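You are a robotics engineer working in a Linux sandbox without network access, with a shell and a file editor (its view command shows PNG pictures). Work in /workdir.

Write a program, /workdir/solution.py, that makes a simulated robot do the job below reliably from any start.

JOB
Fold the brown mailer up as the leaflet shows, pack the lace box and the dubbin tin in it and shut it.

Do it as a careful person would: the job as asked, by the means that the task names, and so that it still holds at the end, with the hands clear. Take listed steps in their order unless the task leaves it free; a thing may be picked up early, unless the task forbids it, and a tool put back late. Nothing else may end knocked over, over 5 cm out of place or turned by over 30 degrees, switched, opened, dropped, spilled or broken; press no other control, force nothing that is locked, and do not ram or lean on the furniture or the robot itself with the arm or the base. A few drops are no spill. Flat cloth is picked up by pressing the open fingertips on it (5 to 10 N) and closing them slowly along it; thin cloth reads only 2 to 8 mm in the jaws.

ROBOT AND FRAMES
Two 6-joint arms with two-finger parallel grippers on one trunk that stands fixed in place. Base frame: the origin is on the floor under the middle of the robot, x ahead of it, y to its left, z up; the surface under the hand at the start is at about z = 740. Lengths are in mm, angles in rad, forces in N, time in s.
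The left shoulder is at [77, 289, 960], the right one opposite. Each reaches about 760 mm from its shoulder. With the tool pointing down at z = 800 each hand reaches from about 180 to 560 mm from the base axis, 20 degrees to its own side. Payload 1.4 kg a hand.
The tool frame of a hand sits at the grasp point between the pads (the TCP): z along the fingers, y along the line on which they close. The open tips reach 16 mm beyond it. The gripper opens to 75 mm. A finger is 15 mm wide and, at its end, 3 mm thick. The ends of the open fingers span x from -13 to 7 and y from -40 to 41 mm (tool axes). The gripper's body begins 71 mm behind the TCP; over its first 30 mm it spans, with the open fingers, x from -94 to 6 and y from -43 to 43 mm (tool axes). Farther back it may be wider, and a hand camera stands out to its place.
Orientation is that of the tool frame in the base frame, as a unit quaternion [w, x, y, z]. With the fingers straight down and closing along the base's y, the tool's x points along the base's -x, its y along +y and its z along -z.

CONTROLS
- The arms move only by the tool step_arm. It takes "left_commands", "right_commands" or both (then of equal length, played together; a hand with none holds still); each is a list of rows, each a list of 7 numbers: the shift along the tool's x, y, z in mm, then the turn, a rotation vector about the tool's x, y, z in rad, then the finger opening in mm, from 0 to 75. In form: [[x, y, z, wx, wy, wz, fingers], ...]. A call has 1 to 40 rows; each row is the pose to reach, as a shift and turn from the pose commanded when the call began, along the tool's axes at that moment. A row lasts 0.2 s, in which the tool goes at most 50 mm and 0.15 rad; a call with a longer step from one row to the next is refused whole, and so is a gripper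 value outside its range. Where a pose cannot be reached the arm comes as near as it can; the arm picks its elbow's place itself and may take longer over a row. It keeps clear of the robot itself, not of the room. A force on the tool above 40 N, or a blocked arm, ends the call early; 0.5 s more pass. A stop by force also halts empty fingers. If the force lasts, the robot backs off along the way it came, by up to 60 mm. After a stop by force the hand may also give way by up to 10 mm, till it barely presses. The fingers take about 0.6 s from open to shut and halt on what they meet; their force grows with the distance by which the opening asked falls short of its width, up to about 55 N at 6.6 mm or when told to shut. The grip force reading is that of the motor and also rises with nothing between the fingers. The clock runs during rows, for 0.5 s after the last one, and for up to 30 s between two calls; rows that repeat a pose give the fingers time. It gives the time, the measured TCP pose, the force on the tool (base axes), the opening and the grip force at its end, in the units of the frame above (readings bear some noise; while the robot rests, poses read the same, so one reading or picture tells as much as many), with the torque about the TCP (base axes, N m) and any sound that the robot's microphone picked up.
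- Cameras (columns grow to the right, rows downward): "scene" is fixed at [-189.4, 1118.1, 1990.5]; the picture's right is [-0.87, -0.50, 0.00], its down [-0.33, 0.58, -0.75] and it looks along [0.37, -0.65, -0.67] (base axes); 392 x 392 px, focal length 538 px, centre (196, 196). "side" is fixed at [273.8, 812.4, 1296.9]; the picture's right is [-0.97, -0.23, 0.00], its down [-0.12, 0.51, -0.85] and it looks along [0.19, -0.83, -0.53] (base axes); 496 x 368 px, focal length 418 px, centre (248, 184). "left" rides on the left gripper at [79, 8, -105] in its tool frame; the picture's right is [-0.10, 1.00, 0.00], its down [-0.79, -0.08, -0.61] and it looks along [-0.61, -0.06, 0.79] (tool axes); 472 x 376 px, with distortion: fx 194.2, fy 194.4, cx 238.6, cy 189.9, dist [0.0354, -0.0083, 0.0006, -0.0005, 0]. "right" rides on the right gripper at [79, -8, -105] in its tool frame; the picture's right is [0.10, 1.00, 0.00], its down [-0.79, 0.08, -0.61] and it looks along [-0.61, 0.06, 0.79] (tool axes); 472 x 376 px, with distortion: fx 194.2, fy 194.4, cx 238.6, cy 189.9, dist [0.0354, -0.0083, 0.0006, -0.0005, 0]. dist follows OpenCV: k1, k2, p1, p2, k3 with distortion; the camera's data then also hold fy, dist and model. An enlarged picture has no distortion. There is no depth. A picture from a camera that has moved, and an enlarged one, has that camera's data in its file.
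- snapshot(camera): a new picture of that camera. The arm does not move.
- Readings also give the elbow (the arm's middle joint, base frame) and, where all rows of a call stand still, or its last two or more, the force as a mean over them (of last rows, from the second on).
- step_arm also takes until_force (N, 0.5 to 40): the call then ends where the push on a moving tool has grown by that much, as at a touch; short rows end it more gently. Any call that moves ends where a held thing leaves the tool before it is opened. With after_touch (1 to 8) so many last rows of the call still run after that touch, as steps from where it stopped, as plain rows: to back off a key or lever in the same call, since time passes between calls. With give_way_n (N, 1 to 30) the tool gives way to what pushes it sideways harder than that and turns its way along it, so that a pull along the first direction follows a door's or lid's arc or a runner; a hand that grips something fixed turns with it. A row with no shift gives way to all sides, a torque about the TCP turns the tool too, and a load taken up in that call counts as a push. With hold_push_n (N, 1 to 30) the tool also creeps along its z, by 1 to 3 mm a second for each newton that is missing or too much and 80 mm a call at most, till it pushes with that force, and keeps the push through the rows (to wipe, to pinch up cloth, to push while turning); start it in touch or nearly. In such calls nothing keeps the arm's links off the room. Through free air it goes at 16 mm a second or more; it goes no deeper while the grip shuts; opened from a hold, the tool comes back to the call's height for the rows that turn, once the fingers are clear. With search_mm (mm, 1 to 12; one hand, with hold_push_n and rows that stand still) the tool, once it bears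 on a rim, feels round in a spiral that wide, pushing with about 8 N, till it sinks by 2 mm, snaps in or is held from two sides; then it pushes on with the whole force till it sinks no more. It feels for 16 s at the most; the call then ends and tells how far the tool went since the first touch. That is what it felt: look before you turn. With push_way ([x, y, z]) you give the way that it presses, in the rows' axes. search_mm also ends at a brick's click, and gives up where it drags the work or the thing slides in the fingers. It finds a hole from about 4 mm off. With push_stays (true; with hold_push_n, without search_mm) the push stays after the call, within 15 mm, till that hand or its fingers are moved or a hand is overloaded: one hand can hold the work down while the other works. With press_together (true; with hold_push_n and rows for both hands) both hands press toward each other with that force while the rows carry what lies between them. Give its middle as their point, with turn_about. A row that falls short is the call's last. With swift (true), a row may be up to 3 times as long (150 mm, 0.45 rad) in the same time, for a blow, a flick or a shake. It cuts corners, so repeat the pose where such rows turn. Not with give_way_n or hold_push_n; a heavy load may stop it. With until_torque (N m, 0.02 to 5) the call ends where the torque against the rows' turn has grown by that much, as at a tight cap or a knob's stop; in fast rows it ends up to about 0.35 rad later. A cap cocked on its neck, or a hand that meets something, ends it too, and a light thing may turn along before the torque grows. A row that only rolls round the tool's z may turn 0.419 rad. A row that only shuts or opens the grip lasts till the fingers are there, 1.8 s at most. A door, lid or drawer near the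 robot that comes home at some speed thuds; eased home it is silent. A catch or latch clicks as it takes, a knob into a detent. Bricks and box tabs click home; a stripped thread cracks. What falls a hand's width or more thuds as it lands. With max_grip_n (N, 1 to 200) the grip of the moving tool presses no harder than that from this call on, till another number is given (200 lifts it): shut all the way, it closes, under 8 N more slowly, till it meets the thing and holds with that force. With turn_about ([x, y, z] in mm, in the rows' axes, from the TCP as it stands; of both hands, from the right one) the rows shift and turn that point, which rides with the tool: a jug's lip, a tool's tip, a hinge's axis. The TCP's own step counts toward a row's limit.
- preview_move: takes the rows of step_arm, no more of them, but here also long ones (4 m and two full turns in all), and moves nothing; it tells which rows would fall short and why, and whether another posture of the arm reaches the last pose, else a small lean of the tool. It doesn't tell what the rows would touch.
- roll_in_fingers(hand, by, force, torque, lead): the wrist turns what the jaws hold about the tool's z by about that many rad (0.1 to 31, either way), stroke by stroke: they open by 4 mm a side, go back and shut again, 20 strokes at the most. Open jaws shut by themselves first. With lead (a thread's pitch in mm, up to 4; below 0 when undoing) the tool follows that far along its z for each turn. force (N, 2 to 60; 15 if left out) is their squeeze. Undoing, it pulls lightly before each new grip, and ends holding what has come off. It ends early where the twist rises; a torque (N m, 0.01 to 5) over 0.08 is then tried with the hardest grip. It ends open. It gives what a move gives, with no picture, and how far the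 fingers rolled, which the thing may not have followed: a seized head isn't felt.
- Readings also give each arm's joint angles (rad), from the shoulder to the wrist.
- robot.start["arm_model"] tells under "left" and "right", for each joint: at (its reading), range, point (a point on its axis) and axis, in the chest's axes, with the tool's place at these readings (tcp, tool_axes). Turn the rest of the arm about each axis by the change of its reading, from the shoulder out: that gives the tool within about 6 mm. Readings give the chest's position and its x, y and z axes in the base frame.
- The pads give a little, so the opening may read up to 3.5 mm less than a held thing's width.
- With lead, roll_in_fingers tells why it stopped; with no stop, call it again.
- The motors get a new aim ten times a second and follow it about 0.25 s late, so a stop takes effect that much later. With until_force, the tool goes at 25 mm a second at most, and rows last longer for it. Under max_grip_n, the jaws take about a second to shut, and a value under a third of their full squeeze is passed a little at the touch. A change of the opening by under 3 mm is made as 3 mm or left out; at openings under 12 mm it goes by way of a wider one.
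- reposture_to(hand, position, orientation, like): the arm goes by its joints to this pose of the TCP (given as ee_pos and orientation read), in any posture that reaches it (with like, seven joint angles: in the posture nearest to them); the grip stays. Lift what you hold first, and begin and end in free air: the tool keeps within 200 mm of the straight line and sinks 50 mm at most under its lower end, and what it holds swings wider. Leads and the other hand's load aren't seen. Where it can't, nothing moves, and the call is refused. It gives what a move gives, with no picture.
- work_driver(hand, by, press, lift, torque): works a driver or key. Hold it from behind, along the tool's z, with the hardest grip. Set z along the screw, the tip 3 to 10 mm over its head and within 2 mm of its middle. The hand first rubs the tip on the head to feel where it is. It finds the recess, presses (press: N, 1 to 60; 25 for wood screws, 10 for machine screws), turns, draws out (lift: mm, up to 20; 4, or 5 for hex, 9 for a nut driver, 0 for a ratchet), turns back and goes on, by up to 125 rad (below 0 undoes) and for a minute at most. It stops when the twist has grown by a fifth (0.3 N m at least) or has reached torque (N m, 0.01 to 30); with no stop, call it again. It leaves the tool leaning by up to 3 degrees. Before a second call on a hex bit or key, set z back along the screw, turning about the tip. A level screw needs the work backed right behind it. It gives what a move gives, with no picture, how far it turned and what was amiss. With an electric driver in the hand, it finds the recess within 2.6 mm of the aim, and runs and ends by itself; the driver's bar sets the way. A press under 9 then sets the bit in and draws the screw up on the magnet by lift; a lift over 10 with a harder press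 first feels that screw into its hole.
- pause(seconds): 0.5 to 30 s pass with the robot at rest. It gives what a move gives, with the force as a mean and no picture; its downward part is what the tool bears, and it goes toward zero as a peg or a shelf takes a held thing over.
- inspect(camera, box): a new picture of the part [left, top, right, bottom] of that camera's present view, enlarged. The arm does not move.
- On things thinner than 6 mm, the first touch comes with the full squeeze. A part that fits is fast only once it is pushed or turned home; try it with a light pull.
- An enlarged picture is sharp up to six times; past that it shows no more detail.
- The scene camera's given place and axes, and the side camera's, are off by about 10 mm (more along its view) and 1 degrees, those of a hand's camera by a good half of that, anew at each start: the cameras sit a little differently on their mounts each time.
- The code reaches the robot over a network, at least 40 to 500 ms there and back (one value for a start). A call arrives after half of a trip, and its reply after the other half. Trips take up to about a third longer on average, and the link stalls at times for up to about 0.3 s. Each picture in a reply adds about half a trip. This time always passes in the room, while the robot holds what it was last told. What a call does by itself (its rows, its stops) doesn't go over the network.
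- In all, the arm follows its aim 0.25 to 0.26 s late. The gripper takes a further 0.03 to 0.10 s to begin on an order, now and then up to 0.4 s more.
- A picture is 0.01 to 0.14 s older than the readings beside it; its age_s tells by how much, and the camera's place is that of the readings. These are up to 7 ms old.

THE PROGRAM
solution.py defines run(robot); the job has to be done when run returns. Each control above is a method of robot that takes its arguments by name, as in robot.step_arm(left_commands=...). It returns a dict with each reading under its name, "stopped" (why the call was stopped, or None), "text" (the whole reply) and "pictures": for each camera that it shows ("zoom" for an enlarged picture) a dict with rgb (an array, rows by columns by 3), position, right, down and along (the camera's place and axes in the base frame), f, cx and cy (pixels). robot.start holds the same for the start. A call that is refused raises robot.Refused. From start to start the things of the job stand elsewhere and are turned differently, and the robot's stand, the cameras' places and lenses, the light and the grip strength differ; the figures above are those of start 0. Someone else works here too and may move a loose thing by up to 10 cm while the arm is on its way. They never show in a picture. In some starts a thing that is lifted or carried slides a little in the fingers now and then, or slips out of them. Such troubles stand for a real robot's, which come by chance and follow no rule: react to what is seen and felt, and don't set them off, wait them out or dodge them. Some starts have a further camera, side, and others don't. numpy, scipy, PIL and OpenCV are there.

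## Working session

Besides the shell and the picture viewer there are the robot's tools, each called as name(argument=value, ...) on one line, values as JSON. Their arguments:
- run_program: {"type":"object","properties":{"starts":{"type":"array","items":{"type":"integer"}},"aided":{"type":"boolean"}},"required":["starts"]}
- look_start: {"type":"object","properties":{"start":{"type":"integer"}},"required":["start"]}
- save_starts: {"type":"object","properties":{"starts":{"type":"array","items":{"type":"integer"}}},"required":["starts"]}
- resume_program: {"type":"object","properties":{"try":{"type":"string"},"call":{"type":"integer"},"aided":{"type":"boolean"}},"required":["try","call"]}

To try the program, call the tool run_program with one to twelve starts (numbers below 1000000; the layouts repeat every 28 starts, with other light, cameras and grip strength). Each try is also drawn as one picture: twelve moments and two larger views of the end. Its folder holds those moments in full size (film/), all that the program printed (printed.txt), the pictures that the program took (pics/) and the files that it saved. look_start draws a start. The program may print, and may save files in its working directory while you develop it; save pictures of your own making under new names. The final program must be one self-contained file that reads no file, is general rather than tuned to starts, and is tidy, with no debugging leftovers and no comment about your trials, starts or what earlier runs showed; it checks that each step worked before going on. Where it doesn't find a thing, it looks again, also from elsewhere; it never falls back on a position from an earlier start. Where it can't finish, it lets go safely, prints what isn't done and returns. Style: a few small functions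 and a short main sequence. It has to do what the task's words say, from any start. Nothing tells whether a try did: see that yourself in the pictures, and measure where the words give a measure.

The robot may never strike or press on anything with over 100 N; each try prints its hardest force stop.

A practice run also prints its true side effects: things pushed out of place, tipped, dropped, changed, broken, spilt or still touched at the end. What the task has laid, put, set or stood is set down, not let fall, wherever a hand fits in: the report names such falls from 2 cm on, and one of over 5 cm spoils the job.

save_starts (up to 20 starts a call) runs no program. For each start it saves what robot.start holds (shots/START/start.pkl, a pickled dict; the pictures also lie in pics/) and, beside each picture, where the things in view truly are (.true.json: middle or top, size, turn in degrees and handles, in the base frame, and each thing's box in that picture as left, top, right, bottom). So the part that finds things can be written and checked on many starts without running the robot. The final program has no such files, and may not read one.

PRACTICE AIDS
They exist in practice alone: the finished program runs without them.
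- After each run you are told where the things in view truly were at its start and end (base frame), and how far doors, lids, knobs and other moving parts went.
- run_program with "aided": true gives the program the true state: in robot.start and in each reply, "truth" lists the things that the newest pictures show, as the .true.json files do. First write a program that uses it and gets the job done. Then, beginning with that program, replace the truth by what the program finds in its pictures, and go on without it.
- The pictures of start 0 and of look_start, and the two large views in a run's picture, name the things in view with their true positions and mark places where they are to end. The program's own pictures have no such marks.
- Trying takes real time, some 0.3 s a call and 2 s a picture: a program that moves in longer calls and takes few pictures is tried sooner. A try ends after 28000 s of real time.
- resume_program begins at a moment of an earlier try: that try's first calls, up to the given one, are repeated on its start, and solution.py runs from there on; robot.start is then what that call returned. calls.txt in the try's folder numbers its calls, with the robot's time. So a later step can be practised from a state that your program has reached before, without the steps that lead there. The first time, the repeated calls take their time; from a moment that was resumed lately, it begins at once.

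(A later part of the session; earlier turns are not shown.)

```bash
cd /workdir && cat src/a_geom.py src/b_arm.py src/c_vis.py
```

```text
import re
from contextlib import contextmanager, suppress
from functools import partial

import cv2
import numpy as np
from scipy.ndimage import map_coordinates
from scipy.optimize import least_squares
from scipy.spatial.transform import Rotation

inv, norm = np.linalg.inv, np.linalg.norm


class Failed(Exception):
    """A step that could not be completed."""


def tries(count, complaint):
    """Counts the tries of a step, which leaves the loop once it has worked."""
    yield from range(count)
    raise Failed(complaint)


# ---------------------------------------------------------------- poses

def pose(p=(0, 0, 0), R=np.eye(3)):
    T = np.eye(4)
    T[:3, :3], T[:3, 3] = R, p
    return T


def rot(v):
    return cv2.Rodrigues(np.array(v, float))[0]


def rotvec(R):
    return Rotation.from_matrix(R).as_rotvec()


def rx(deg):
    return rot([np.radians(deg), 0, 0])


def ry(deg):
    return rot([0, np.radians(deg), 0])


def rz(deg):
    return rot([0, 0, np.radians(deg)])


def apply(T, P):
    return np.asarray(P, float) @ T[:3, :3].T + T[:3, 3]


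def twist(x):
    """A small displacement: three shifts in mm and three turns in degrees."""
    return pose(x[:3], rot(np.radians(x[3:6])))


def untwist(T):
    return np.r_[T[:3, 3], np.degrees(rotvec(T[:3, :3]))]


def between(A, B, t):
    return pose(A[:3, 3] + t * (B[:3, 3] - A[:3, 3]), A[:3, :3] @ rot(t * rotvec(A[:3, :3].T @ B[:3, :3])))


def above(T, up):
    return pose((0, 0, up)) @ T


def heading(T):
    return np.degrees(np.arctan2(T[1, 0], T[0, 0]))


def wrap(deg):
    return (deg + 180) % 360 - 180


# ---------------------------------------------------------------- arms

SIDE = {'left': 1, 'right': -1}
OTHER = {'left': 'right', 'right': 'left'}
Q_LOW = np.array([-2.58, -1.535, .035, -1.535, .035, -2.059])
Q_HIGH = np.array([3.02, 2.059, 3.054, 1.535, 3.106, 2.059])
MASSES = [(1, (0, 0, 132), 1.47), (2, (-54, 0, 121), .98), (3, (-54, 0, 58), .47), (4, (0, 0, 5), .4), (5, (0, 0, 60), .75)]
SOFTNESS = np.array([.0038, .004, .0035, .056, .05, .05])
FLEX = np.radians([.05, .05, .05, .4, .4, .4])
DOWN = np.diag([-1., 1, -1])
TIP = pose((0, 0, 16))
HULL = np.array([(x, s * y, z) for x, y, z in ((6, 62, -68), (-70, 62, -68), (-94, 43, -95), (125, 25, -135)) for s in (-1, 1)])


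def joint_axes(s):
    return np.array([(0, 0, -s), (0, 1, 0), (0, 1, 0), (0, 1, 0), (-s, 0, 0), (0, 0, -s)], float)


def links(s, q):
    """The frames of the six links and of the TCP; s is 1 for the left arm and -1 for the right."""
    places = [(60, 300 * s, 960), (20, 0, 0), (0, 0, 264), (-60, 0, 245), (0, 0, 74), (0, 0, 0)]
    T, out = np.eye(4), []
    for p, axis, angle in zip(places, joint_axes(s), q - [0, 0, 0, 0, np.pi / 2, 0]):
        T = T @ pose(p, rot(axis * angle))
        out.append(T)
    return out + [T @ pose((44, 0, 166.6))]


def solve_joints(s, T):
    """The joint angles for a TCP pose, and their margin in rad (negative where it is out of reach)."""
    R = T[:3, :3]
    w = T[:3, 3] - R @ [44, 0, 166.6] - [60, 300 * s, 960]
    azimuth = np.arctan2(w[1], w[0])
    Z = rot([0, 0, -azimuth])
    w, z = Z @ w, Z @ R[:, 2]
    pitch, yaw = np.arctan2(z[0], z[2]) % (2 * np.pi), np.arcsin(np.clip(z[1], -1, 1))
    r, u, fore = w[0] - 74 * np.sin(pitch) - 20, w[2] - 74 * np.cos(pitch), np.hypot(60, 245)
    c = (r * r + u * u - 264 ** 2 - fore ** 2) / (2 * 264 * fore)
    bend = np.arccos(np.clip(c, -1, 1))
    shoulder = np.arctan2(r, u) - np.arctan2(fore * np.sin(bend), 264 + fore * np.cos(bend))
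    elbow = bend + np.arctan2(60, 245)
    M = (rot([0, pitch, 0]) @ rot([-yaw, 0, 0])).T @ Z @ R
    q = np.array([-s * azimuth, shoulder, elbow, pitch - shoulder - elbow, np.pi / 2 + s * yaw, -s * np.arctan2(M[1, 0], M[0, 0])])
    return q, min((q - Q_LOW).min(), (Q_HIGH - q).min(), bend - .3 if c < 1 else .7 - c)


def gravity_torque(s, q):
    L = links(s, q)
    weights = np.array([[*apply(L[k], p), 1] for k, p, _ in MASSES]) * np.array([[m] for *_, m in MASSES])
    beyond = np.cumsum(weights[::-1], 0)[::-1]
    torque = np.zeros(6)
    for j in range(1, 5):
        x, y, _ = beyond[j - 1, :3] - beyond[j - 1, 3] * L[j][:3, 3]
        torque[j] = L[j][:3, :3] @ joint_axes(s)[j] @ [-y, x, 0] * 9.81e-3
    return torque


class Arm:
    """One arm with its errors: joint zeros (6), camera mount (6), foot (3) and sag (2)."""
    SPREAD = np.array([2.] * 6 + [4, 6, 7, 1.5, 1.5, 2.] + [3, 6, 1.5] + [.02, .2])

    def __init__(self, name, start):
        self.name, self.s, self.errors = name, SIDE[name], np.zeros(17)
        self.given_mount = inv(self.read(start)) @ camera_pose(start['pictures'][name])
        self.command, self.gap, self.adrift = self.read(start), 75, False

    def read(self, reply):
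        w, x, y, z = reply[self.name + '_orientation']
        return pose(reply[self.name + '_ee_pos'], Rotation.from_quat([x, y, z, w]).as_matrix())

    def joints(self, reply):
        return np.delete(np.array(reply[self.name + '_joint angles'], float), 2)

    def bend(self, q, e):
        give = np.repeat([.05 + e[15], .5 + e[16]], 3)
        return np.radians(e[:6] + give * gravity_torque(self.s, q))

    def true(self, q, e=None):
        """Where the fingertips really are at these joint readings."""
        e = self.errors if e is None else e
        return pose(e[12:15]) @ links(self.s, q + self.bend(q, e))[-1] @ TIP

    def mount(self, e=None):
        """The camera in the fingertip frame."""
        return inv(TIP) @ self.given_mount @ twist((self.errors if e is None else e)[6:12])

    def solve(self, T):
        """The joint readings that put the fingertips at T, and their margin."""
        q, margin = solve_joints(self.s, pose(-self.errors[12:15]) @ T @ inv(TIP))
        q = q - self.bend(q, self.errors)
        return q, min(margin, (q - Q_LOW).min(), (Q_HIGH - q).min())

    def aim(self, T):
        """The command that puts the fingertips at T; at the edge of the arm's reach the hand is tipped a little."""
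        for tip in sorted(range(-12, 13), key=abs):
            q, margin = self.solve(pose(T[:3, 3], ry(tip) @ T[:3, :3]))
            if margin > 0:
                if tip: print('   tipped', tip, np.round(T[:3, 3]))  #dev
                return links(self.s, q)[-1]
        print('unreachable', np.round(T[:3, 3]), np.round(q * 10, 1))  #dev
        raise Failed(f'the {self.name} hand cannot reach its work')

    def ease(self, T):
        """The margin of the joints at T; negative also where the hand would meet the robot's platform."""
        q, margin = self.solve(T)
        P = apply(links(self.s, q)[-1] @ TIP, HULL)
        return -1 if ((P[:, 0] < 160) & (P[:, 2] < 880)).any() else margin

    def torques(self, q, force, point=(0, 0, 0)):
        L = links(self.s, q)
        tip = apply(L[-1] @ TIP, point)
        return np.array([L[j][:3, :3] @ axis @ np.cross(tip - L[j][:3, 3], force) for j, axis in enumerate(joint_axes(self.s))]) / 1000

    def pressing(self, T, force, point=(0, 0, 0)):
        """The pose to ask for so that the soft arm, with its fingertips at T, presses with this force at a point of them."""
        q = self.solve(T)[0]
        return self.true(q + SOFTNESS * self.torques(q, force, point))

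    def target(self):
        return self.true(solve_joints(self.s, self.command)[0])

    def swing(self, A, B):
        """A path from A to B that is straight in the joints."""
        a, b = self.solve(A)[0], self.solve(B)[0]
        return [self.true(a + (b - a) * t) for t in np.linspace(0, 1, int(abs(a - b).max() / .1) + 2)[1:-1]] + [B]


def spaced(A, path, step, turn):
    out = []
    for B in path:
        n = int(max(norm(B[:3, 3] - A[:3, 3]) / step, norm(rotvec(A[:3, :3].T @ B[:3, :3])) / turn) - 1e-6) + 1
        out += [between(A, B, (k + 1) / n) for k in range(n)]
        A = B
    return out


class Rig:
    """Both arms, moved by the true poses of their fingertips."""

    def __init__(self, robot):
        self.robot, self.reply, self.clicks = robot, robot.start, 0
        self.arms = {h: Arm(h, robot.start) for h in SIDE}
        self.gains = {camera: balance(picture) for camera, picture in robot.start['pictures'].items()}

    def at(self, h):
        arm, q = self.arms[h], self.arms[h].joints(self.reply)
        return arm.true(q + FLEX * arm.torques(q, self.force(h)))

    def gap(self, h):
        return self.reply[h + '_finger_gap']

    def force(self, h):
        return np.array(self.reply[h + '_contact_force'])

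    def move(self, paths, gaps=None, step=30, turn=.12, rest=0, **options):
        """Plays paths (hand: pose or list of poses) together; returns why the robot stopped, if it did."""
        rows = {}
        for h in {**paths, **(gaps or {})}:
            arm, path = self.arms[h], paths.get(h)
            arm.gap = (gaps or {}).get(h, arm.gap)
            path = [] if path is None else spaced(arm.target(), path if isinstance(path, list) else [path], step, turn)
            rows[h] = spaced(arm.command, map(arm.aim, path), 49.5, .149) or [arm.command]
        n = max(map(len, rows.values())) + rest
        return self.follow({h: (r + r[-1:] * n)[:n] for h, r in rows.items()}, options)

    def follow(self, rows, options, again=2):
        """A stop slackens a hand that is holding still; it presses anew, and the rows go on if the stop was its own."""
        idle = {h: arm.command for h, arm in self.arms.items() if h not in rows}
        stop, rest = self.play({h: r[:40] for h, r in rows.items()}, options), {h: r[40:] for h, r in rows.items()}
        if self.reply['stopped'] and idle:
            self.play({h: [between(self.arms[h].command, T, t) for t in (.3, .6, .8, .95)] for h, T in idle.items()}, {})
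            cause = re.search(r'row (\d+) \((left|right)', stop)
            if again and cause and cause[2] in idle:
                rest = {h: spaced(self.arms[h].command, r[min(int(cause[1]), len(r)) - 1:], 45, .14) for h, r in rows.items()}
                return self.follow(rest, options, again - 1)
        return stop or (self.follow(rest, options, again) if any(rest.values()) else None)

    def play(self, rows, options):
        commands = {}
        for h, path in rows.items():
            steps = [inv(self.arms[h].command) @ T for T in path]
            commands[h + '_commands'] = [np.r_[T[:3, 3], rotvec(T[:3, :3]), self.arms[h].gap].tolist() for T in steps]
        self.reply = self.robot.step_arm(**commands, **options)
        self.clicks += str(self.reply.get('heard')).count('click')
        short = {key.split()[0]: text for key, text in self.reply.items() if 'out of reach' in key}
        last = min([int(re.search(r'\d+', text)[0]) for text in short.values()], default=0)
        for h, arm in self.arms.items():
            if self.reply['stopped']:
                arm.command, arm.adrift = arm.read(self.reply), False
            elif h in short:
                arm.command, arm.adrift = arm.aim(arm.pressing(self.at(h), -self.force(h))), True
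            elif h in rows:
                arm.command = rows[h][last - 1]
        return self.reply['stopped'] or short

    def resettle(self, h):
        """After a row that fell short, the commanded pose is known only roughly; this sets it anew."""
        arm = self.arms[h]
        x, y, z, w = Rotation.from_matrix(arm.command[:3, :3]).as_quat()
        with suppress(self.robot.Refused):
            self.reply, arm.adrift = self.robot.reposture_to(hand=h, position=arm.command[:3, 3].tolist(), orientation=[w, x, y, z]), False

    def look(self, camera):
        """A new picture; that of a hand's camera carries the arm's joint readings."""
        picture = dict(self.robot.snapshot(camera=camera)['pictures'][camera])
        picture['rgb'] = (picture['rgb'] * self.gains[camera]).astype(np.float32)
        if camera in SIDE:
            picture.update(hand=camera, joints=self.arms[camera].joints(self.reply))
        return picture

    def eye(self, picture, e=None):
        """Where the camera of this picture really was."""
        if 'hand' not in picture:
            return camera_pose(picture)
        arm = self.arms[picture['hand']]
        return arm.true(picture['joints'], e) @ arm.mount(e)


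# ---------------------------------------------------------------- the flat blank and the cameras

TABLE, CARD = 740., 3.
HALF = np.array([
    (0, -111), (7, -113.5), (10.5, -121.7), (95, -121.7), (95, -120), (125, -118), (150, -103.5), (150, -66), (146, -62),
    (98, -62), (98, -60.3), (161.5, -60.3), (161.5, -56.8), (229, -53.8), (229, -43), (232, -42), (232, -22), (229, -21),
    (229, 21), (232, 22), (232, 42), (229, 43), (229, 53.8), (161.5, 56.8), (161.5, 60.3), (98, 60.3), (98, 62), (146, 62),
    (150, 66), (150, 103.5), (125, 118), (95, 120), (88, 123), (101, 128.5), (113, 137.5), (128, 153.5), (141, 173),
    (141, 212), (88, 229), (87.5, 236.4), (82, 236.4), (82, 275), (80, 283), (76, 289), (70, 292.5), (63, 293.5), (0, 293.5)])
OUTLINE = np.vstack([HALF, (HALF * [-1, 1])[-2:0:-1]])


def camera_pose(c):
    return pose(c['position'], Rotation.from_matrix(np.c_[c['right'], c['down'], c['along']]).as_matrix())


def pixels(c, P):
    """Projects points given in the camera's frame."""
    z = np.maximum(P[..., 2], 1.)
    x, y = P[..., 0] / z, P[..., 1] / z
    if 'dist' in c:
        k, r = c['dist'], np.minimum(x * x + y * y, 3.)
        g = 1 + k[0] * r + k[1] * r * r
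        x, y = x * g + 2 * k[2] * x * y + k[3] * (r + 2 * x * x), y * g + k[2] * (r + 2 * y * y) + 2 * k[3] * x * y
    return np.stack([c['f'] * x + c['cx'] - .5, c.get('fy', c['f']) * y + c['cy'] - .5], -1)


def sample(image, u):
    return map_coordinates(image, [u[..., 1], u[..., 0]], order=1, cval=np.nan)


def balance(c):
    """The gains of red, green and blue that take a camera's colour cast off the teal table."""
    rgb = c['rgb'] + 2.
    red, _, blue = np.log(rgb / rgb[..., 1:2]).T
    table = ((red < -.25) & (abs(blue) < .2)).T & (rgb[..., 1] > 50)
    return np.array([64, 97, 92]) / np.median(rgb[table], 0) if table.sum() > 500 else np.ones(3)


def shades(c):
    """How brown (above 0) or teal (below 0) each pixel is, its red level, and how blue (above 0) or yellow it is."""
    if 'shades' not in c:
        red, green, blue = cv2.split(cv2.GaussianBlur(c['rgb'].astype(np.float32), (0, 0), .6))
        total = red + green + blue + 20
        c['shades'] = (red - green) / total, red, (blue - green) / total
    return c['shades']


def rim(polygon, step=4.):
    """Points along the longer edges of a polygon, with their outward normals."""
    P, N = [], []
    for a, b in zip(polygon, np.roll(polygon, -1, 0)):
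        length = norm(b - a)
        if length >= 8:
            n = int(length / step)
            P += [[*(a + (b - a) * (k + .5) / n), 0] for k in range(n)]
            N += [[(b - a)[1] / length, (a - b)[0] / length, 0]] * n
    return np.array(P), np.array(N)


def across(c, X, P, along, out, reach):
    """Short pixel lines across a model's edge: their middles, directions, offsets and points."""
    u = pixels(c, apply(X, P))
    t = pixels(c, apply(X, P + along)) - u
    n = np.c_[t[:, 1], -t[:, 0]] / (norm(t, axis=1)[:, None] + 1e-9)
    n *= np.sign(((pixels(c, apply(X, P + out)) - u) * n).sum(1))[:, None]
    s = np.arange(-reach - 4, reach + 4.1, .5)
    return u, n, s[8:-8], u[:, None] + n[:, None] * s[None, :, None]


def peak(d, s):
    """The offset and height of the top of each row of d."""
    d = np.nan_to_num(d)
    i, k = np.arange(len(d)), np.clip(d.argmax(1), 1, d.shape[1] - 2)
    a, b, c = d[i, k - 1], d[i, k], d[i, k + 1]
    return s[k] + .25 * np.clip((a - c) / np.minimum(a - 2 * b + c, -1e-6), -1, 1), b


def card_edges(c, X, P, N, reach):
    """Where the picture turns from card to table across these edge points."""
    u, n, s, lines = across(c, X, P, np.cross([0, 0, 1], N), N, reach)
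    hue, red = (sample(m, lines) for m in shades(c)[:2])
    drop = np.where((hue[:, 2:-14] > .02) & (hue[:, 16:] < -.05), 1 - red[:, 9:-7] / red[:, 7:-9], 0)
    offset, height = peak(drop, s)
    ok = (height > .08) & (apply(X, P)[:, 2] > 20)
    return P[ok], (u + n * offset[:, None])[ok], n[ok]


def edge_misses(c, X, edges):
    P, found, n = edges
    return ((pixels(c, apply(X, P)) - found) * n).sum(1)


def fit_outline(c, X, reaches=(26, 20, 14, 10, 6, 4, 3, 2)):
    """Refines X, the flat blank in the camera's frame; also gives the weight matrix of its error."""
    P, N = rim(OUTLINE)
    P, N = (v[(abs(abs(P[:, 1]) - 61) > 2) | (abs(P[:, 0]) > 150)] for v in (P, N))
    for reach in reaches:
        edges = card_edges(c, X, P, N, reach)
        if len(edges[0]) < 70:
            return None
        hold = np.repeat([reach * .1 if reach > 5 else .02, .05], 3)
        fit = least_squares(lambda x: np.r_[edge_misses(c, twist(x) @ X, edges), x * hold], np.zeros(6), loss='cauchy', f_scale=reach / 5)
        X = twist(fit.x) @ X
    if np.median(abs(fit.fun[:-6])) > .5:
        return None
    spread = inv(fit.jac.T @ fit.jac) * 1.5 ** 2 + np.diag([.6, .6, .6, .15, .15, .15]) ** 2
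    return X, np.linalg.cholesky(inv(spread)).T


def finger_edges(arm, pictures):
    """The outline of the open fingers in the hand's pictures, which ties the camera to the fingertips."""
    c = pictures[0]
    green = cv2.GaussianBlur(np.mean([p['rgb'][..., 1] for p in pictures], 0), (0, 0), .6)
    z = np.r_[np.arange(-24., -3, 2), np.arange(-62., -31, 2)]
    side = np.c_[0 * z + 6, 37.5 + np.interp(z, [-68, -27, 0], [24.4, 7.4, 3.1]), z]
    slope = np.c_[0 * z, np.where(z > -27, -.16, -.41), 0 * z + 1]
    P = np.vstack([side, [(6, 39.2, .3)] * 6])
    along = np.vstack([slope, [(0, 1, 0)] * 6])
    out = np.array([(0, 1, 0)] * len(z) + [(0, 0, 1)] * 6)
    P, along, out = (np.vstack([v, v * [1, -1, 1]]) for v in (P, along, out))
    X = inv(arm.mount())
    for reach in (24, 16, 10, 5, 3):
        u, n, s, lines = across(c, X, P, along, out, reach)
        g = sample(green, lines)
        offset, height = peak((g[:, 10:-6] - g[:, 6:-10]) / g[:, 6:-10], s)
        ok = (height > .1) & ((out[:, 2] == 0) | (reach < 12))
        edges = P[ok], (u + n * offset[:, None])[ok], n[ok]
        fit = least_squares(lambda x: np.r_[edge_misses(c, twist(x) @ X, edges), x * np.repeat([.1, .5], 3)], np.zeros(6), loss='cauchy', f_scale=reach / 5)
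        X = twist(fit.x) @ X
    return edges


def on_table(x):
    """The mailer's frame from its place and heading: x to its right, y to its back, z up from the top of its floor."""
    return pose((x[0], x[1], TABLE + CARD), rz(x[2]))


def calibrate(rig, series):
    """Fits both arms' errors to series of views (picture, blank in the camera, weight), in each of which the blank lay still.
    Gives the blank's place in the last series and how far each of its views disagrees."""
    own = {h: [c for views in series for c, _, _ in views if c['hand'] == h] for h in SIDE}
    fingers = {h: finger_edges(rig.arms[h], own[h]) for h in SIDE}
    places = [rig.eye(views[0][0]) @ views[0][1] for views in series]

    def misses(x):
        e = {'left': x[:17], 'right': x[17:34]}
        out = [np.r_[e[h] / Arm.SPREAD, edge_misses(own[h][0], inv(arm.mount(e[h])), fingers[h])] for h, arm in rig.arms.items()]
        for views, place in zip(series, x[34:].reshape(-1, 3)):
            out += [W @ untwist(inv(rig.eye(c, e[c['hand']])) @ on_table(place) @ inv(X)) for c, X, W in views]
        return np.concatenate(out)

    first = np.concatenate([arm.errors for arm in rig.arms.values()] + [(*M[:2, 3], heading(M)) for M in places])
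    fit = least_squares(misses, first, loss='soft_l1', f_scale=1.5, ftol=1e-4, max_nfev=40)
    rig.arms['left'].errors, rig.arms['right'].errors = fit.x[:17], fit.x[17:34]
    return on_table(fit.x[-3:]), np.sqrt((fit.fun[-6 * len(series[-1]):].reshape(-1, 6) ** 2).mean(1))


def hand(h, p, lean=0., tip=0., roll=0.):
    """A fingertip pose, written for the right hand (the left is its mirror image) with x to the right and y ahead.
    At rest the fingers point down and the camera faces the robot. roll swings the camera to the hand's own side,
    then tip points the fingers away from the robot and lean points them at the middle."""
    s = -SIDE[h]
    return pose((s * p[0], p[1], p[2]), ry(s * lean) @ rx(tip) @ rz(s * roll + 90) @ DOWN)
```

```bash
cd /workdir && cat src/d_card.py src/e_see.py src/f_bench.py
```

```text
# ---------------------------------------------------------------- the mailer's panels

def panels():
    """Each panel's parent, a point of its crease, its way outward and its outline, all on the flat blank."""
    def whole(half):
        return half + [(-x, y) for x, y in half[::-1]]

    out = {'floor': (None, (0, 0), (0, 1), whole([(98, -59), (98, 59)])),
           'front': ('floor', (0, -59), (0, -1), whole([(10.5, -121.7), (95, -121.7), (95, -59)])),
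           'back': ('floor', (0, 59), (0, 1), whole([(95, 59), (95, 122)])),
           'lid': ('back', (0, 122), (0, 1), whole([(87.5, 122), (87.5, 236.4)])),
           'tuck': ('lid', (0, 236.4), (0, 1), whole([(82, 236.4), (82, 275), (76, 289), (63, 293.5)]))}
    ear = [(95, 62), (146, 62), (150, 66), (150, 103.5), (125, 118), (95, 120)]
    for h, s in SIDE.items():
        for name, parent, shape in (
                ('outer', 'floor', [(98.3, -60.3), (161.3, -60.3), (161.3, 60.3), (98.3, 60.3)]),
                ('top', h + ' outer', [(161.3, -56.8), (168.1, -56.8), (168.1, 56.8), (161.3, 56.8)]),
                ('inner', h + ' top', [(168.1, -56.5), (229, -53.8), (229, 53.8), (168.1, 56.5)]),
                ('front ear', 'front', [(x, -y) for x, y in ear[::-1]]), ('back ear', 'back', ear),
                ('wing', 'lid', [(87.3, 123), (101, 128.5), (113, 137.5), (128, 153.5), (141, 173), (141, 212), (87.3, 229)])):
            out[f'{h} {name}'] = (parent, (-s * shape[0][0], 0), (-s, 0), [(-s * x, y) for x, y in shape])
    return out


PANELS = panels()


def folded(name, angles):
    """The move that takes a panel from the flat blank to its place at these crease angles."""
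    parent, point, way, _ = PANELS[name]
    if parent is None:
        return np.eye(4)
    crease = pose((*point, -CARD / 2))
    turn = rot(np.radians(angles.get(name, 0.)) * np.array([way[1], -way[0], 0]))
    return folded(parent, angles) @ crease @ pose(R=turn) @ inv(crease)


# ---------------------------------------------------------------- seeing the part-folded mailer

def counterclockwise(polygon):
    P = np.array(polygon, float)
    return P if cv2.contourArea(P.astype(np.float32), True) > 0 else P[::-1]


RIMS = {name: rim(counterclockwise(panel[3])) for name, panel in PANELS.items()}
CORNERS = {name: np.array([(x, y, z) for x, y in panel[3] for z in (0, -CARD)]) for name, panel in PANELS.items()}


def cardness(c):
    """1 for the pixels that show card, -1 for the table and the light background, 0 for the rest, such as the hands."""
    if 'card' not in c:
        hue, red, _ = shades(c)
        c['card'] = (hue > .02).astype(np.float32) - ((hue < -.05) | (hue < .012) & (red > 95))
    return c['card']


def covered(c, X, angles):
    """The pixels that the mailer would cover, X being its frame as seen from the camera."""
    mask = np.zeros(c['rgb'].shape[:2], np.uint8)
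    for name in PANELS:
        P = apply(X @ folded(name, angles), np.vstack([CORNERS[name], RIMS[name][0][::6]]))
        P = P[P[:, 2] > 15]
        if len(P) > 2:
            cv2.fillConvexPoly(mask, cv2.convexHull((pixels(c, P) * 8).astype(np.int32)), 1, shift=3)
    return mask


def silhouette(c, X, angles, reach, near):
    """For each panel, the rim points that stand against the table, and where the picture shows them."""
    mask, out = covered(c, X, angles), {}
    tint = cv2.GaussianBlur(c['rgb'][..., 0].astype(np.float32) - c['rgb'][..., 1], (0, 0), .7)
    for name, (P, N) in RIMS.items():
        Y, along = X @ folded(name, angles), np.cross([0, 0, 1], N)
        u, n, _, _ = across(c, Y, P, along, N, reach)
        P = P - np.outer(((pixels(c, apply(Y, P - [0, 0, CARD])) - u) * n).sum(1) > 0, [0, 0, CARD])
        u, n, s, lines = across(c, Y, P, along, N, reach)
        card, t = sample(cardness(c), lines), sample(tint, lines)
        offset, height = peak(np.where((card[:, 4:-12] > .5) & (card[:, 13:-3] < -.5), t[:, 7:-9] - t[:, 9:-7], 0), s)
        ok = (height > 4) & (apply(Y, P)[:, 2] > 40) & (norm(apply(Y, P), axis=1) < near) & (sample(mask.astype(np.float32), u + 2.5 * n) < .5)
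        if ok.any():
            out[name] = P[ok], (u + n * offset[:, None])[ok], n[ok]
    return out


def likeness(views, M, angles):
    """Card that the model covers, less twice the background that it covers; also the background's share."""
    seen = np.concatenate([cardness(c)[covered(c, inv(E) @ M, angles) > 0] for c, E in views])
    card, ground = (seen > 0).sum(), (seen < 0).sum()
    return card - 2 * ground, (ground + 1) / (card + ground + 1)


def best_angle(views, M, angles, name, span):
    """The angle within the span of its supposed one at which this panel best matches the views."""
    guess = angles.get(name, 0)
    return max(guess + np.linspace(-span, span, 21), key=lambda a: likeness(views, M, {**angles, name: a})[0] - abs(a - guess))


def relocate(views, M, angles):
    """The place around M at which the mailer best matches the views."""
    x, moves = np.array([*M[:2, 3], heading(M)]), np.vstack([np.zeros(3), np.diag([1, 1, .4]), -np.diag([1, 1, .4])])
    for step in np.repeat([40, 20, 10, 5], 4):
        x = max(x + step * moves, key=lambda x: likeness(views, on_table(x), angles)[0])
    return on_table(x)


def fit_mailer(views, M, angles, doubt, near=600):
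    """Refines the mailer's place and the crease angles named in doubt (name: degrees) from views (picture, camera)."""
    angles, names = dict(angles), list(doubt)
    for name in [name for name in names if doubt[name] > 10] * 2:
        angles[name] = best_angle(views, M, angles, name, 2 * doubt[name])
    x0 = np.r_[M[:2, 3], heading(M), [angles.get(name, 0) for name in names]]
    x, spread = x0, np.r_[10, 10, 5, [doubt[name] for name in names]]

    def misses(x, edges, scale):
        now = {**angles, **dict(zip(names, x[3:]))}
        off = [edge_misses(c, inv(E) @ on_table(x) @ folded(name, now), e) for (c, E), own in zip(views, edges) for name, e in own.items()]
        return np.concatenate([(x - x0) / spread] + [np.sign(r) * scale * np.sqrt(np.log1p((r / scale) ** 2)) for r in off])

    for reach in (16, 10, 6, 4, 3):
        edges = [silhouette(c, inv(E) @ on_table(x), {**angles, **dict(zip(names, x[3:]))}, reach, near) for c, E in views]
        fit = least_squares(misses, x, args=(edges, max(1, reach / 4)), bounds=(x0 - 3 * spread, x0 + 3 * spread), ftol=1e-3)
        x = fit.x
    return on_table(x), {**angles, **dict(zip(names, x[3:]))}


CELL = 4.
GRID = np.stack(np.meshgrid(np.arange(80., 880, CELL), np.arange(-660., 760, CELL), indexing='ij'), -1)


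def from_above(c, E, image, z=TABLE):
    """An image of this picture laid out on the grid of the table; zero where it doesn't show."""
    P = apply(inv(E), np.dstack([GRID, np.full(GRID.shape[:2], z)]))
    return np.nan_to_num(sample(image.astype(np.float32), pixels(c, P))) * (P[..., 2] > 40)


def search_blank(views, turns=range(-180, 180, 4)):
    """The place at which the flat blank's shape best matches the views, and the share of it that agrees."""
    seen = np.clip(sum(from_above(c, E, 1. * (shades(c)[0] > .02) - (shades(c)[0] < -.05)) for c, E in views), -1, 1)
    seen, best = cv2.copyMakeBorder(seen.astype(np.float32), 82, 82, 82, 82, cv2.BORDER_CONSTANT), (0, None)
    for turn in turns:
        shape = np.zeros((165, 165), np.uint8)
        cv2.fillPoly(shape, [np.int32((OUTLINE @ rz(turn)[:2, :2].T / CELL + 82)[:, ::-1] * 8)], 1, shift=3)
        shape = 2. * shape - cv2.dilate(shape, np.ones((13, 13)))
        score = cv2.matchTemplate(seen, shape.astype(np.float32), cv2.TM_CCORR) / abs(shape).sum()
        if score.max() > best[0]:
            best = score.max(), on_table([*GRID.reshape(-1, 2)[score.argmax()], turn])
    return best[1], best[0]


def free_stretch(views):
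    """The x of the table's near edge and of the white leaflet's foot."""
    teal = sum(from_above(c, E, shades(c)[0] < -.06) for c, E in views)
    white = sum(from_above(c, E, (c['rgb'].min(2) > 125) & (abs(shades(c)[2]) < .03)) for c, E in views)
    middle = abs(GRID[..., 1]) < 300
    leaflet = ((white > teal + .5) & middle & (GRID[..., 0] > 520)).sum(1) > 6
    return GRID[((teal > .5) & middle).sum(1) > 25, 0, 0].min(initial=300), GRID[leaflet, 0, 0].min(initial=800)


# ---------------------------------------------------------------- seeing the things to pack

def prism(outline, height):
    return np.array([(x, y, z) for x, y in outline for z in (0, height)], float)


LACE_BOX = dict(name='lace box', hand='right', width=40, squeeze=10, turns=(0, 180), tint=(-1, -.17), waits=(360, -455),
                way=[28], room=((-27, -52), (82, 58)), corners=prism([(x, y) for x in (-47.5, 47.5) for y in (-20, 20)], 17))
TIN = dict(name='dubbin tin', hand='left', width=52, squeeze=18, turns=range(0, 360, 30), tint=(.03, 1), waits=(380, 455),
           way=[57, 46], room=((-82, -52), (82, 58)), corners=prism([(26 * np.cos(a), 26 * np.sin(a)) for a in np.radians(range(0, 360, 15))], 18))


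def on_plane(c, E, u, z):
    """Where the rays through these pixels meet the level z."""
    K = np.array([[c['f'], 0, c['cx'] - .5], [0, c.get('fy', c['f']), c['cy'] - .5], [0, 0, 1]])
    flat = cv2.undistortPoints(u[:, None].astype(float), K, np.array(c.get('dist', np.zeros(5)), float))[:, 0]
    rays = np.c_[flat, np.ones(len(u))] @ E[:3, :3].T
    return E[:3, 3] + rays * ((z - E[2, 3]) / np.minimum(rays[:, 2], -.05))[:, None]


def fit_item(c, E, item, blob, z):
    """The pose in which the item's outline fits this blob of pixels, and the share of that outline's area that the blob fills."""
    def outline(x):
        u = pixels(c, apply(inv(E) @ pose((*x[:2], z), rz(x[2])), item['corners']))
        return u[cv2.convexHull(u.astype(np.float32), returnPoints=False)[:, 0]]

    def misses(x):
        a = outline(x)
        d = np.roll(a, -1, 0) - a
        out = np.c_[d[:, 1], -d[:, 0]] / (norm(d, axis=1)[:, None] + 1e-9)
        return np.r_[((edge[:, None] - a) * out).sum(2).max(1) + .5, (x - first) / 30]

    hue, _, blue = (sample(m, blob + 4 * (blob - blob.mean(0)) / (norm(blob - blob.mean(0), axis=1)[:, None] + 1e-9)) for m in shades(c))
    edge = blob[(hue < -.06) | (blue < -.06) & (blue > -.17)]
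    (x, y), sides, turn = cv2.minAreaRect(on_plane(c, E, blob, z + 9)[:, :2].astype(np.float32))
    first = np.array([x, y, turn + 90 * (sides[0] < sides[1])])
    fit = least_squares(misses, first, loss='cauchy', max_nfev=30)
    share = cv2.contourArea(cv2.convexHull(blob.astype(np.float32))) / (cv2.contourArea(outline(fit.x).astype(np.float32)) + 1)
    sound = len(edge) > len(blob) / 3 and np.median(abs(fit.fun)) < 3 and share < 1.4
    return pose((*fit.x[:2], z), rz(0 if item is TIN else fit.x[2])), share * sound


def see_item(c, E, item, z=TABLE, least=.5):
    """The item's pose, if the picture shows enough of it; z is the level of its foot."""
    blue = shades(c)[2]
    mask = cv2.medianBlur(np.uint8((blue > item['tint'][0]) & (blue < item['tint'][1])), 3)
    blobs = cv2.findContours(cv2.morphologyEx(mask, cv2.MORPH_CLOSE, np.ones((5, 5))), cv2.RETR_EXTERNAL, cv2.CHAIN_APPROX_NONE)[0]
    fits = [fit_item(c, E, item, blob[:, 0] * 1., z) for blob in sorted(blobs, key=len)[-6:] if len(blob) > 30]
    fits = [(X, share) for X, share in fits if share > least and 100 < X[0, 3] < 800 and abs(X[1, 3]) < 740]
    return max(fits, key=lambda fit: fit[1])[0] if fits else None


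# ---------------------------------------------------------------- working on the mailer

class Bench(Rig):
    """The arms and the mailer. Places are measured from the middle of the mailer's floor, along those of its axes
    that point most nearly to the moving hand's own side (x) and away from the robot (y)."""

    def __init__(self, robot):
        super().__init__(robot)
        self.M, self.angles, self.series, self.seen = on_table([400, 50, 0]), {}, [], []
        self.near = self.far = None

    @property
    def frame(self):
        return self.M @ pose(R=rz(-90 - 90 * round(heading(self.M) / 90)))

    @property
    def lid_hand(self):
        """The hand on whose side the lid lies."""
        return 'left' if abs(heading(self.M)) < 90 else 'right'

    def spot(self, h, p, tilt, force=(0, 0, 0), pad=0.):
        """The pose that puts the fingertips, or the pad this far outward of their middle, at p, pressing with this force."""
        point = np.array([0, pad * SIDE[h], 0])
        T = self.frame @ hand(h, p, *tilt) @ pose(-point)
        return self.arms[h].pressing(T, self.frame[:3, :3] @ (np.array(force) * [-SIDE[h], 1, 1]), point)

    def where(self, h, pad=0.):
        return apply(inv(self.frame) @ self.at(h), (0, pad * SIDE[h], 0)) * [-SIDE[h], 1, 1]

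    def push(self, h):
        """The force with which the hand pushes."""
        return self.force(h) @ self.frame[:3, :3] * [SIDE[h], -1, -1]

    def travel(self, poses, gaps=None):
        """Swings the hands through free air."""
        self.move({h: self.arms[h].swing(self.arms[h].target(), T) for h, T in poses.items()}, gaps, step=45, turn=.14)
        for h in poses:
            if self.arms[h].adrift:
                self.resettle(h)

    def rise(self, heights):
        self.move({h: above(self.at(h), up) for h, up in heights.items()}, step=20)

    def hold(self, h, p, tilt, newtons, height=50, brace=0):
        """Comes down on the card and pins it to the table."""
        p = np.array([*p, 0.][:3])
        self.travel({h: self.spot(h, p + [0, 0, height], tilt)}, {h: 0})
        self.move({h: self.spot(h, p + [0, 0, 12], tilt)}, step=20)
        for n in np.arange(0, newtons + 10, 3.):
            self.move({h: self.spot(h, p + [0, 0, 3], tilt, (-brace * n / newtons, 0, -n))}, step=4)
            if -self.push(h)[2] > newtons - 2:
                break
        if -self.push(h)[2] < newtons / 3:
            raise Failed('the mailer could not be pinned to the table')

    def lead(self, h, stages, near=3., most=12):
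        """Leads the hand through stages (pose, gap), making up for the lag of the soft arm, unless it meets a firm stop."""
        lag = np.zeros(3)
        for T, gap in stages:
            for _ in range(3):
                self.move({h: pose(lag) @ T}, {h: gap}, step=8, turn=.08)
                miss = (T - self.at(h))[:3, 3]
                if norm(self.push(h)) > most:
                    return False
                if norm(miss) < near:
                    break
                lag = np.clip(lag + .7 * miss, -14, 14)
            log(self, f'lead lag{lag}', h)  #dev
        return True

    def views(self, cameras):
        return [(c, self.eye(c)) for c in map(self.look, cameras)]

    def measure(self, hands, doubt=None, near=600):
        """Updates the mailer's place and the doubted crease angles from the hands' cameras; gives the views."""
        views = self.views(hands)
        self.M, self.angles = fit_mailer(views, self.M, self.angles, doubt or {}, near)
        return views

    def survey(self, doubt=None, out=200):
        """Takes both hands to the sides and measures the mailer from there, anew if it has shifted."""
        for _ in tries(4, 'the mailer is not to be seen in the shape that it should have by now'):
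            self.travel({h: self.spot(h, (out, -30, 130), (15,)) for h in SIDE})
            self.seen, before = self.views(SIDE), self.M
            self.M, self.angles = fit_mailer(self.seen, relocate(self.seen, self.M, self.angles), self.angles, doubt or {})
            log(self, f'  survey {self.M[:2, 3]} {heading(self.M):.1f} {[(k, round(self.angles[k])) for k in doubt or {}]} {likeness(self.seen, self.M, self.angles)[1]:.2f}')  #dev
            if norm((self.M - before)[:2, 3]) < 30 and likeness(self.seen, self.M, self.angles)[1] < .25:
                return

    def shows(self, name, *rivals):
        """Whether the last survey shows this panel at its supposed angle rather than at any of the rival ones."""
        scores = [likeness(self.seen, self.M, {**self.angles, name: a})[0] for a in (self.angles[name], *rivals)]
        print('   shows', name, np.array(scores[1:]) - scores[0])  #dev
        return scores[0] + 100 > max(scores)


def drag(bench, h, at, start, goal, newtons, height=45):
    """Slides a thing under one fingertip; at(place, height, force) gives the fingertip's poses."""
    line = np.linspace(start, goal, int(norm(goal - start) / 10) + 2)
    force = np.array([*(goal - start) / norm(goal - start) * .4, -1]) * newtons
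    bench.travel({h: at(start, height)}, {h: 0})
    bench.move({h: [at(start, up) for up in (20, 6)] + [at(start, 0, force * [0, 0, k]) for k in (.1, .5, 1)] + [at(p, 0, force) for p in line] +
                [at(goal, 0, force * k) for k in (1, .6, .2)] + [at(goal, up) for up in (15, height)]}, step=40)


def pin(bench, h, p, up=0., force=(0, 0, 0)):
    """The leaning fingertip over the place p of the table, turned so that the hand stays in reach."""
    swing = SIDE[h] * np.clip((p[0] - 380) * .3, -45, 30)
    return bench.arms[h].pressing(on_table([*p[:2], swing - 90]) @ hand(h, (0, 0, up), 40), np.array(force))


def slide(bench, shift):
    start = apply(bench.M, (0, 20, 0))[:2]
    h = 'left' if start[1] + shift[1] / 2 > 0 else 'right'
    bench.travel({h: pin(bench, h, start, 45), OTHER[h]: aside(OTHER[h])})
    drag(bench, h, partial(pin, bench, h), start, start + shift, 10)
    bench.M = pose((*shift, 0)) @ bench.M


def best_stroke(M, turn, near, far):
    """The hand and the arc along which it can turn the blank the farthest by pushing one of its edges."""
    best = (0, 0)
    for p, n in zip(*rim(OUTLINE, 8)):
        lever, start = np.sign(turn) * np.cross(n, p)[2], p + 12 * n
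        if lever > 90 and cv2.pointPolygonTest(OUTLINE.astype(np.float32), tuple(start[:2]), True) < -11:
            arc = np.array([rz(a) @ M[:3, :3] @ start for a in np.linspace(0, turn + np.sign(turn) * 750 / lever, int(abs(turn) / 3) + 4)])
            x, y, _ = (arc + M[:3, 3]).T
            for h, s in SIDE.items():
                fine = (x > max(190, near + 12)) & (x < min(563, far - 60)) & (np.hypot(x - 60, y - 300 * s) < 560)
                count = np.cumprod(fine & (s * arc[:, 1] > np.interp(abs(arc[:, 0]), (60, 130, 190), (100, 70, 30)))).sum()
                if (count, lever) > best[:2]:
                    best = count, lever, h, arc[:count] + M[:3, 3]
    return best[2:]


def swivel(bench, turn):
    """Turns the flat blank about one fingertip, which pins its middle, by pushing an edge with the other."""
    h, arc = best_stroke(bench.M, turn, bench.near, bench.far)
    o, middle = OTHER[h], bench.M[:3, 3]

    def at(p, up, force=(0, 0, 0)):
        T = on_table([*p[:2], -90]) @ hand(h, (0, 0, up), 8, np.interp(p[0], (190, 260, 400, 550), (-28, -10, 0, 30)), 35)
        return bench.arms[h].pressing(T, np.array(force))

    pull = np.gradient(arc, axis=0)
    pull = 3 * pull / norm(pull, axis=1)[:, None] - [0, 0, 3]
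    pushes = [at(arc[0], up) for up in (25, 10, 2, -3)] + [at(p, -3, f) for p, f in zip(arc[[0, *range(len(arc))]], [(0, 0, -3), *pull])]
    pins = [pin(bench, o, middle, up) for up in (20, 6)] + [pin(bench, o, middle, 0, (0, 0, -n)) for n in np.minimum(7, 1 + 3 * np.arange(len(pushes) - 2))]
    bench.travel({h: at(arc[0], 50), o: pin(bench, o, middle, 40)}, {h: 0, o: 0})
    bench.move({h: pushes + [at(arc[-1], up) for up in (-3, -3, 10, 50)], o: pins + [pins[-1]] + [pin(bench, o, middle, up) for up in (0, 15, 50)]}, step=45)


def lookout(bench, h, out=150):
    """A pose beside the mailer from which the hand's camera sees it."""
    x, y = np.clip(bench.M[:2, 3], [340, -60], [420, 120])
    return on_table([x, y, -90]) @ hand(h, (out, -30, 130), 15)


def find_blank(bench):
    """Finds the flat blank with the hands' cameras; failing that, from farther off and with the scene camera too."""
    for out, cameras in ((150, SIDE), (280, [*SIDE, 'scene'])):
        bench.travel({h: lookout(bench, h, out) for h in SIDE})
        views = bench.views(cameras)
        M, share = search_blank(views)
        print(f'   blank {share:.2f}', M[:2, 3], heading(M))  #dev
        if share > .45:
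            bench.M = fit_mailer(views[:2], M, {}, {})[0] if bench.series else M
            return
    raise Failed('the flat mailer is not to be seen')


VIEWS = [((110, -40, 130), 0, 0, 0), ((60, 10, 90), 35, 0, 0), ((30, -30, 90), 45, 0, 70), ((60, -20, 110), 10, 25, 100),
         ((40, -60, 100), 0, 35, 40), ((90, 0, 80), 20, -15, 20), ((110, 20, 90), 20, 0, -50), ((20, 0, 70), 25, -5, 40)]


def aside(h):
    return pose((320, SIDE[h] * 380, 920), DOWN)


def sight_blank(bench, h):
    """Views of the flat blank from several sides."""
    arm, views = bench.arms[h], []
    middle = on_table([*np.clip(bench.M[:2, 3], [370, -60], [430, 110]), -90])
    for T in (middle @ hand(h, *view) for view in VIEWS):
        if arm.solve(T)[1] > .08:
            bench.move({h: arm.swing(arm.target(), T)}, step=40, rest=2)
            c = bench.look(h)
            E = bench.eye(c)
            M = search_blank([(c, E)], heading(bench.M) + np.arange(-8, 9, 4))[0]
            fit = (M is not None and fit_outline(c, inv(E) @ M)) or fit_outline(c, inv(E) @ bench.M)
            views += [(c, *fit)] if fit else []
    bench.travel({h: aside(h)})
    return views


def take_bearings(bench):
    """Calibrates the arms and their cameras on the flat blank, and sees how much room the table has."""
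    for _ in tries(3, 'the cameras could not be calibrated on the flat mailer'):
        bench.travel({h: aside(h) for h in SIDE}, {h: 75 for h in SIDE})
        left, right = sight_blank(bench, 'left'), sight_blank(bench, 'right')
        if min(len(left), len(right)) >= 3:
            M, misses = calibrate(bench, bench.series + [left + right])
            print('   bearings', len(left), len(right), M[:2, 3], heading(M), misses)  #dev
            if np.mean(misses < 2.5) > .75:
                bench.series.append([view for view, miss in zip(left + right, misses) if miss < 2.5])
                bench.M = M if misses.max() < 2.5 else calibrate(bench, bench.series)[0]
                bench.near, bench.far = free_stretch([(c, bench.eye(c)) for views in bench.series for c, _, _ in views])
                return
        find_blank(bench)


def lay_out(bench):
    """Brings the flat blank between the hands with its lid to one side, keeping it off the leaflet."""
    s = SIDE[bench.lid_hand]
    for _ in tries(16, 'the flat mailer would not slide into place'):
        turn = wrap(90 - 90 * s - heading(bench.M))
        extent = max((OUTLINE @ rz(heading(bench.M) + a)[0, :2]).max() for a in np.linspace(0, turn, 20))
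        shift = [np.clip(bench.far - 18 - extent, 280 if abs(turn) > 20 else 332, 370), -40 * s] - bench.M[:2, 3]
        log(bench, f'lay {shift} {turn:.0f} far {bench.far} near {bench.near}')  #dev
        if norm(shift) > (14 if abs(turn) < 5 else 40) or shift[0] < -15:
            slide(bench, shift)
        elif abs(turn) >= 5:
            swivel(bench, turn)
        else:
            return
        find_blank(bench)


def polar(hinge, r, angle, under=0., y=0.):
    """The point of a flap that is r from its hinge (x, z) and so far under it, and the way in which the flap rises."""
    s, c = np.sin(np.radians(angle)), np.cos(np.radians(angle))
    return np.array([hinge[0] + r * c + under * s, y, hinge[1] + r * s - under * c]), np.array([-s, 0, c])


def prise(bench, h, hinge, edge, y, lean, push):
    """The pad of the outer finger pushes a flap's edge toward its hinge and carries it up, till it slips off."""
    def at(p, force=(0, 0, 0)):
        return bench.spot(h, p, (lean,), force, 37.5)

    def arc(angle):
        p, up = polar((hinge, low), edge - hinge, angle, y=y)
        return at(p, up * min(4, angle / 4) + np.array([-up[2], 0, up[0]]) * push * (1 - angle / 150))

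    bench.travel({h: at((edge + 9, y, 45))}, {h: 75})
    bench.move({h: [at((edge + 9, y, z)) for z in (20, 8, 3, -1, -3, -5, -6)]}, rest=1)
    low = bench.where(h, 37.5)[2]
    bench.move({h: [at((edge, y, low), (-4, 0, -1)), at((edge, y, low), (-push, 0, -2))]}, step=5)
    for first in (0, 18, 36):
        bench.move({h: [arc(first + angle) for angle in (6, 12, 18)]}, step=3.5)
        p = bench.where(h, 37.5)
        print('   arc', first + 18, p, bench.push(h))  #dev
        if np.hypot(p[0] - hinge, p[2] - low) < edge - hinge - 12:
            break
    bench.move({h: [at(p + [2, 0, 0]), at((edge + 12, y, p[2] + 5)), at((edge + 20, y, 70))]}, step=15)


def raise_flap(bench, h, name, hinge, edge, y):
    """Creases a flap that lies flat, until the fingertips fit under it."""
    for k in tries(8, f'the {name} flap would not come off the table'):
        bench.travel({h: bench.spot(h, (edge - 25, -10, 85), (40, 20))}, {h: 0})
        bench.angles[name] = 8 * (k > 0)
        bench.measure((h,), {name: 11} if k else {}, 260)
        if bench.angles[name] > 8:
            return
        prise(bench, h, hinge, edge, y, *((8, 24) if k % 2 == 0 else (30, 14)))
```

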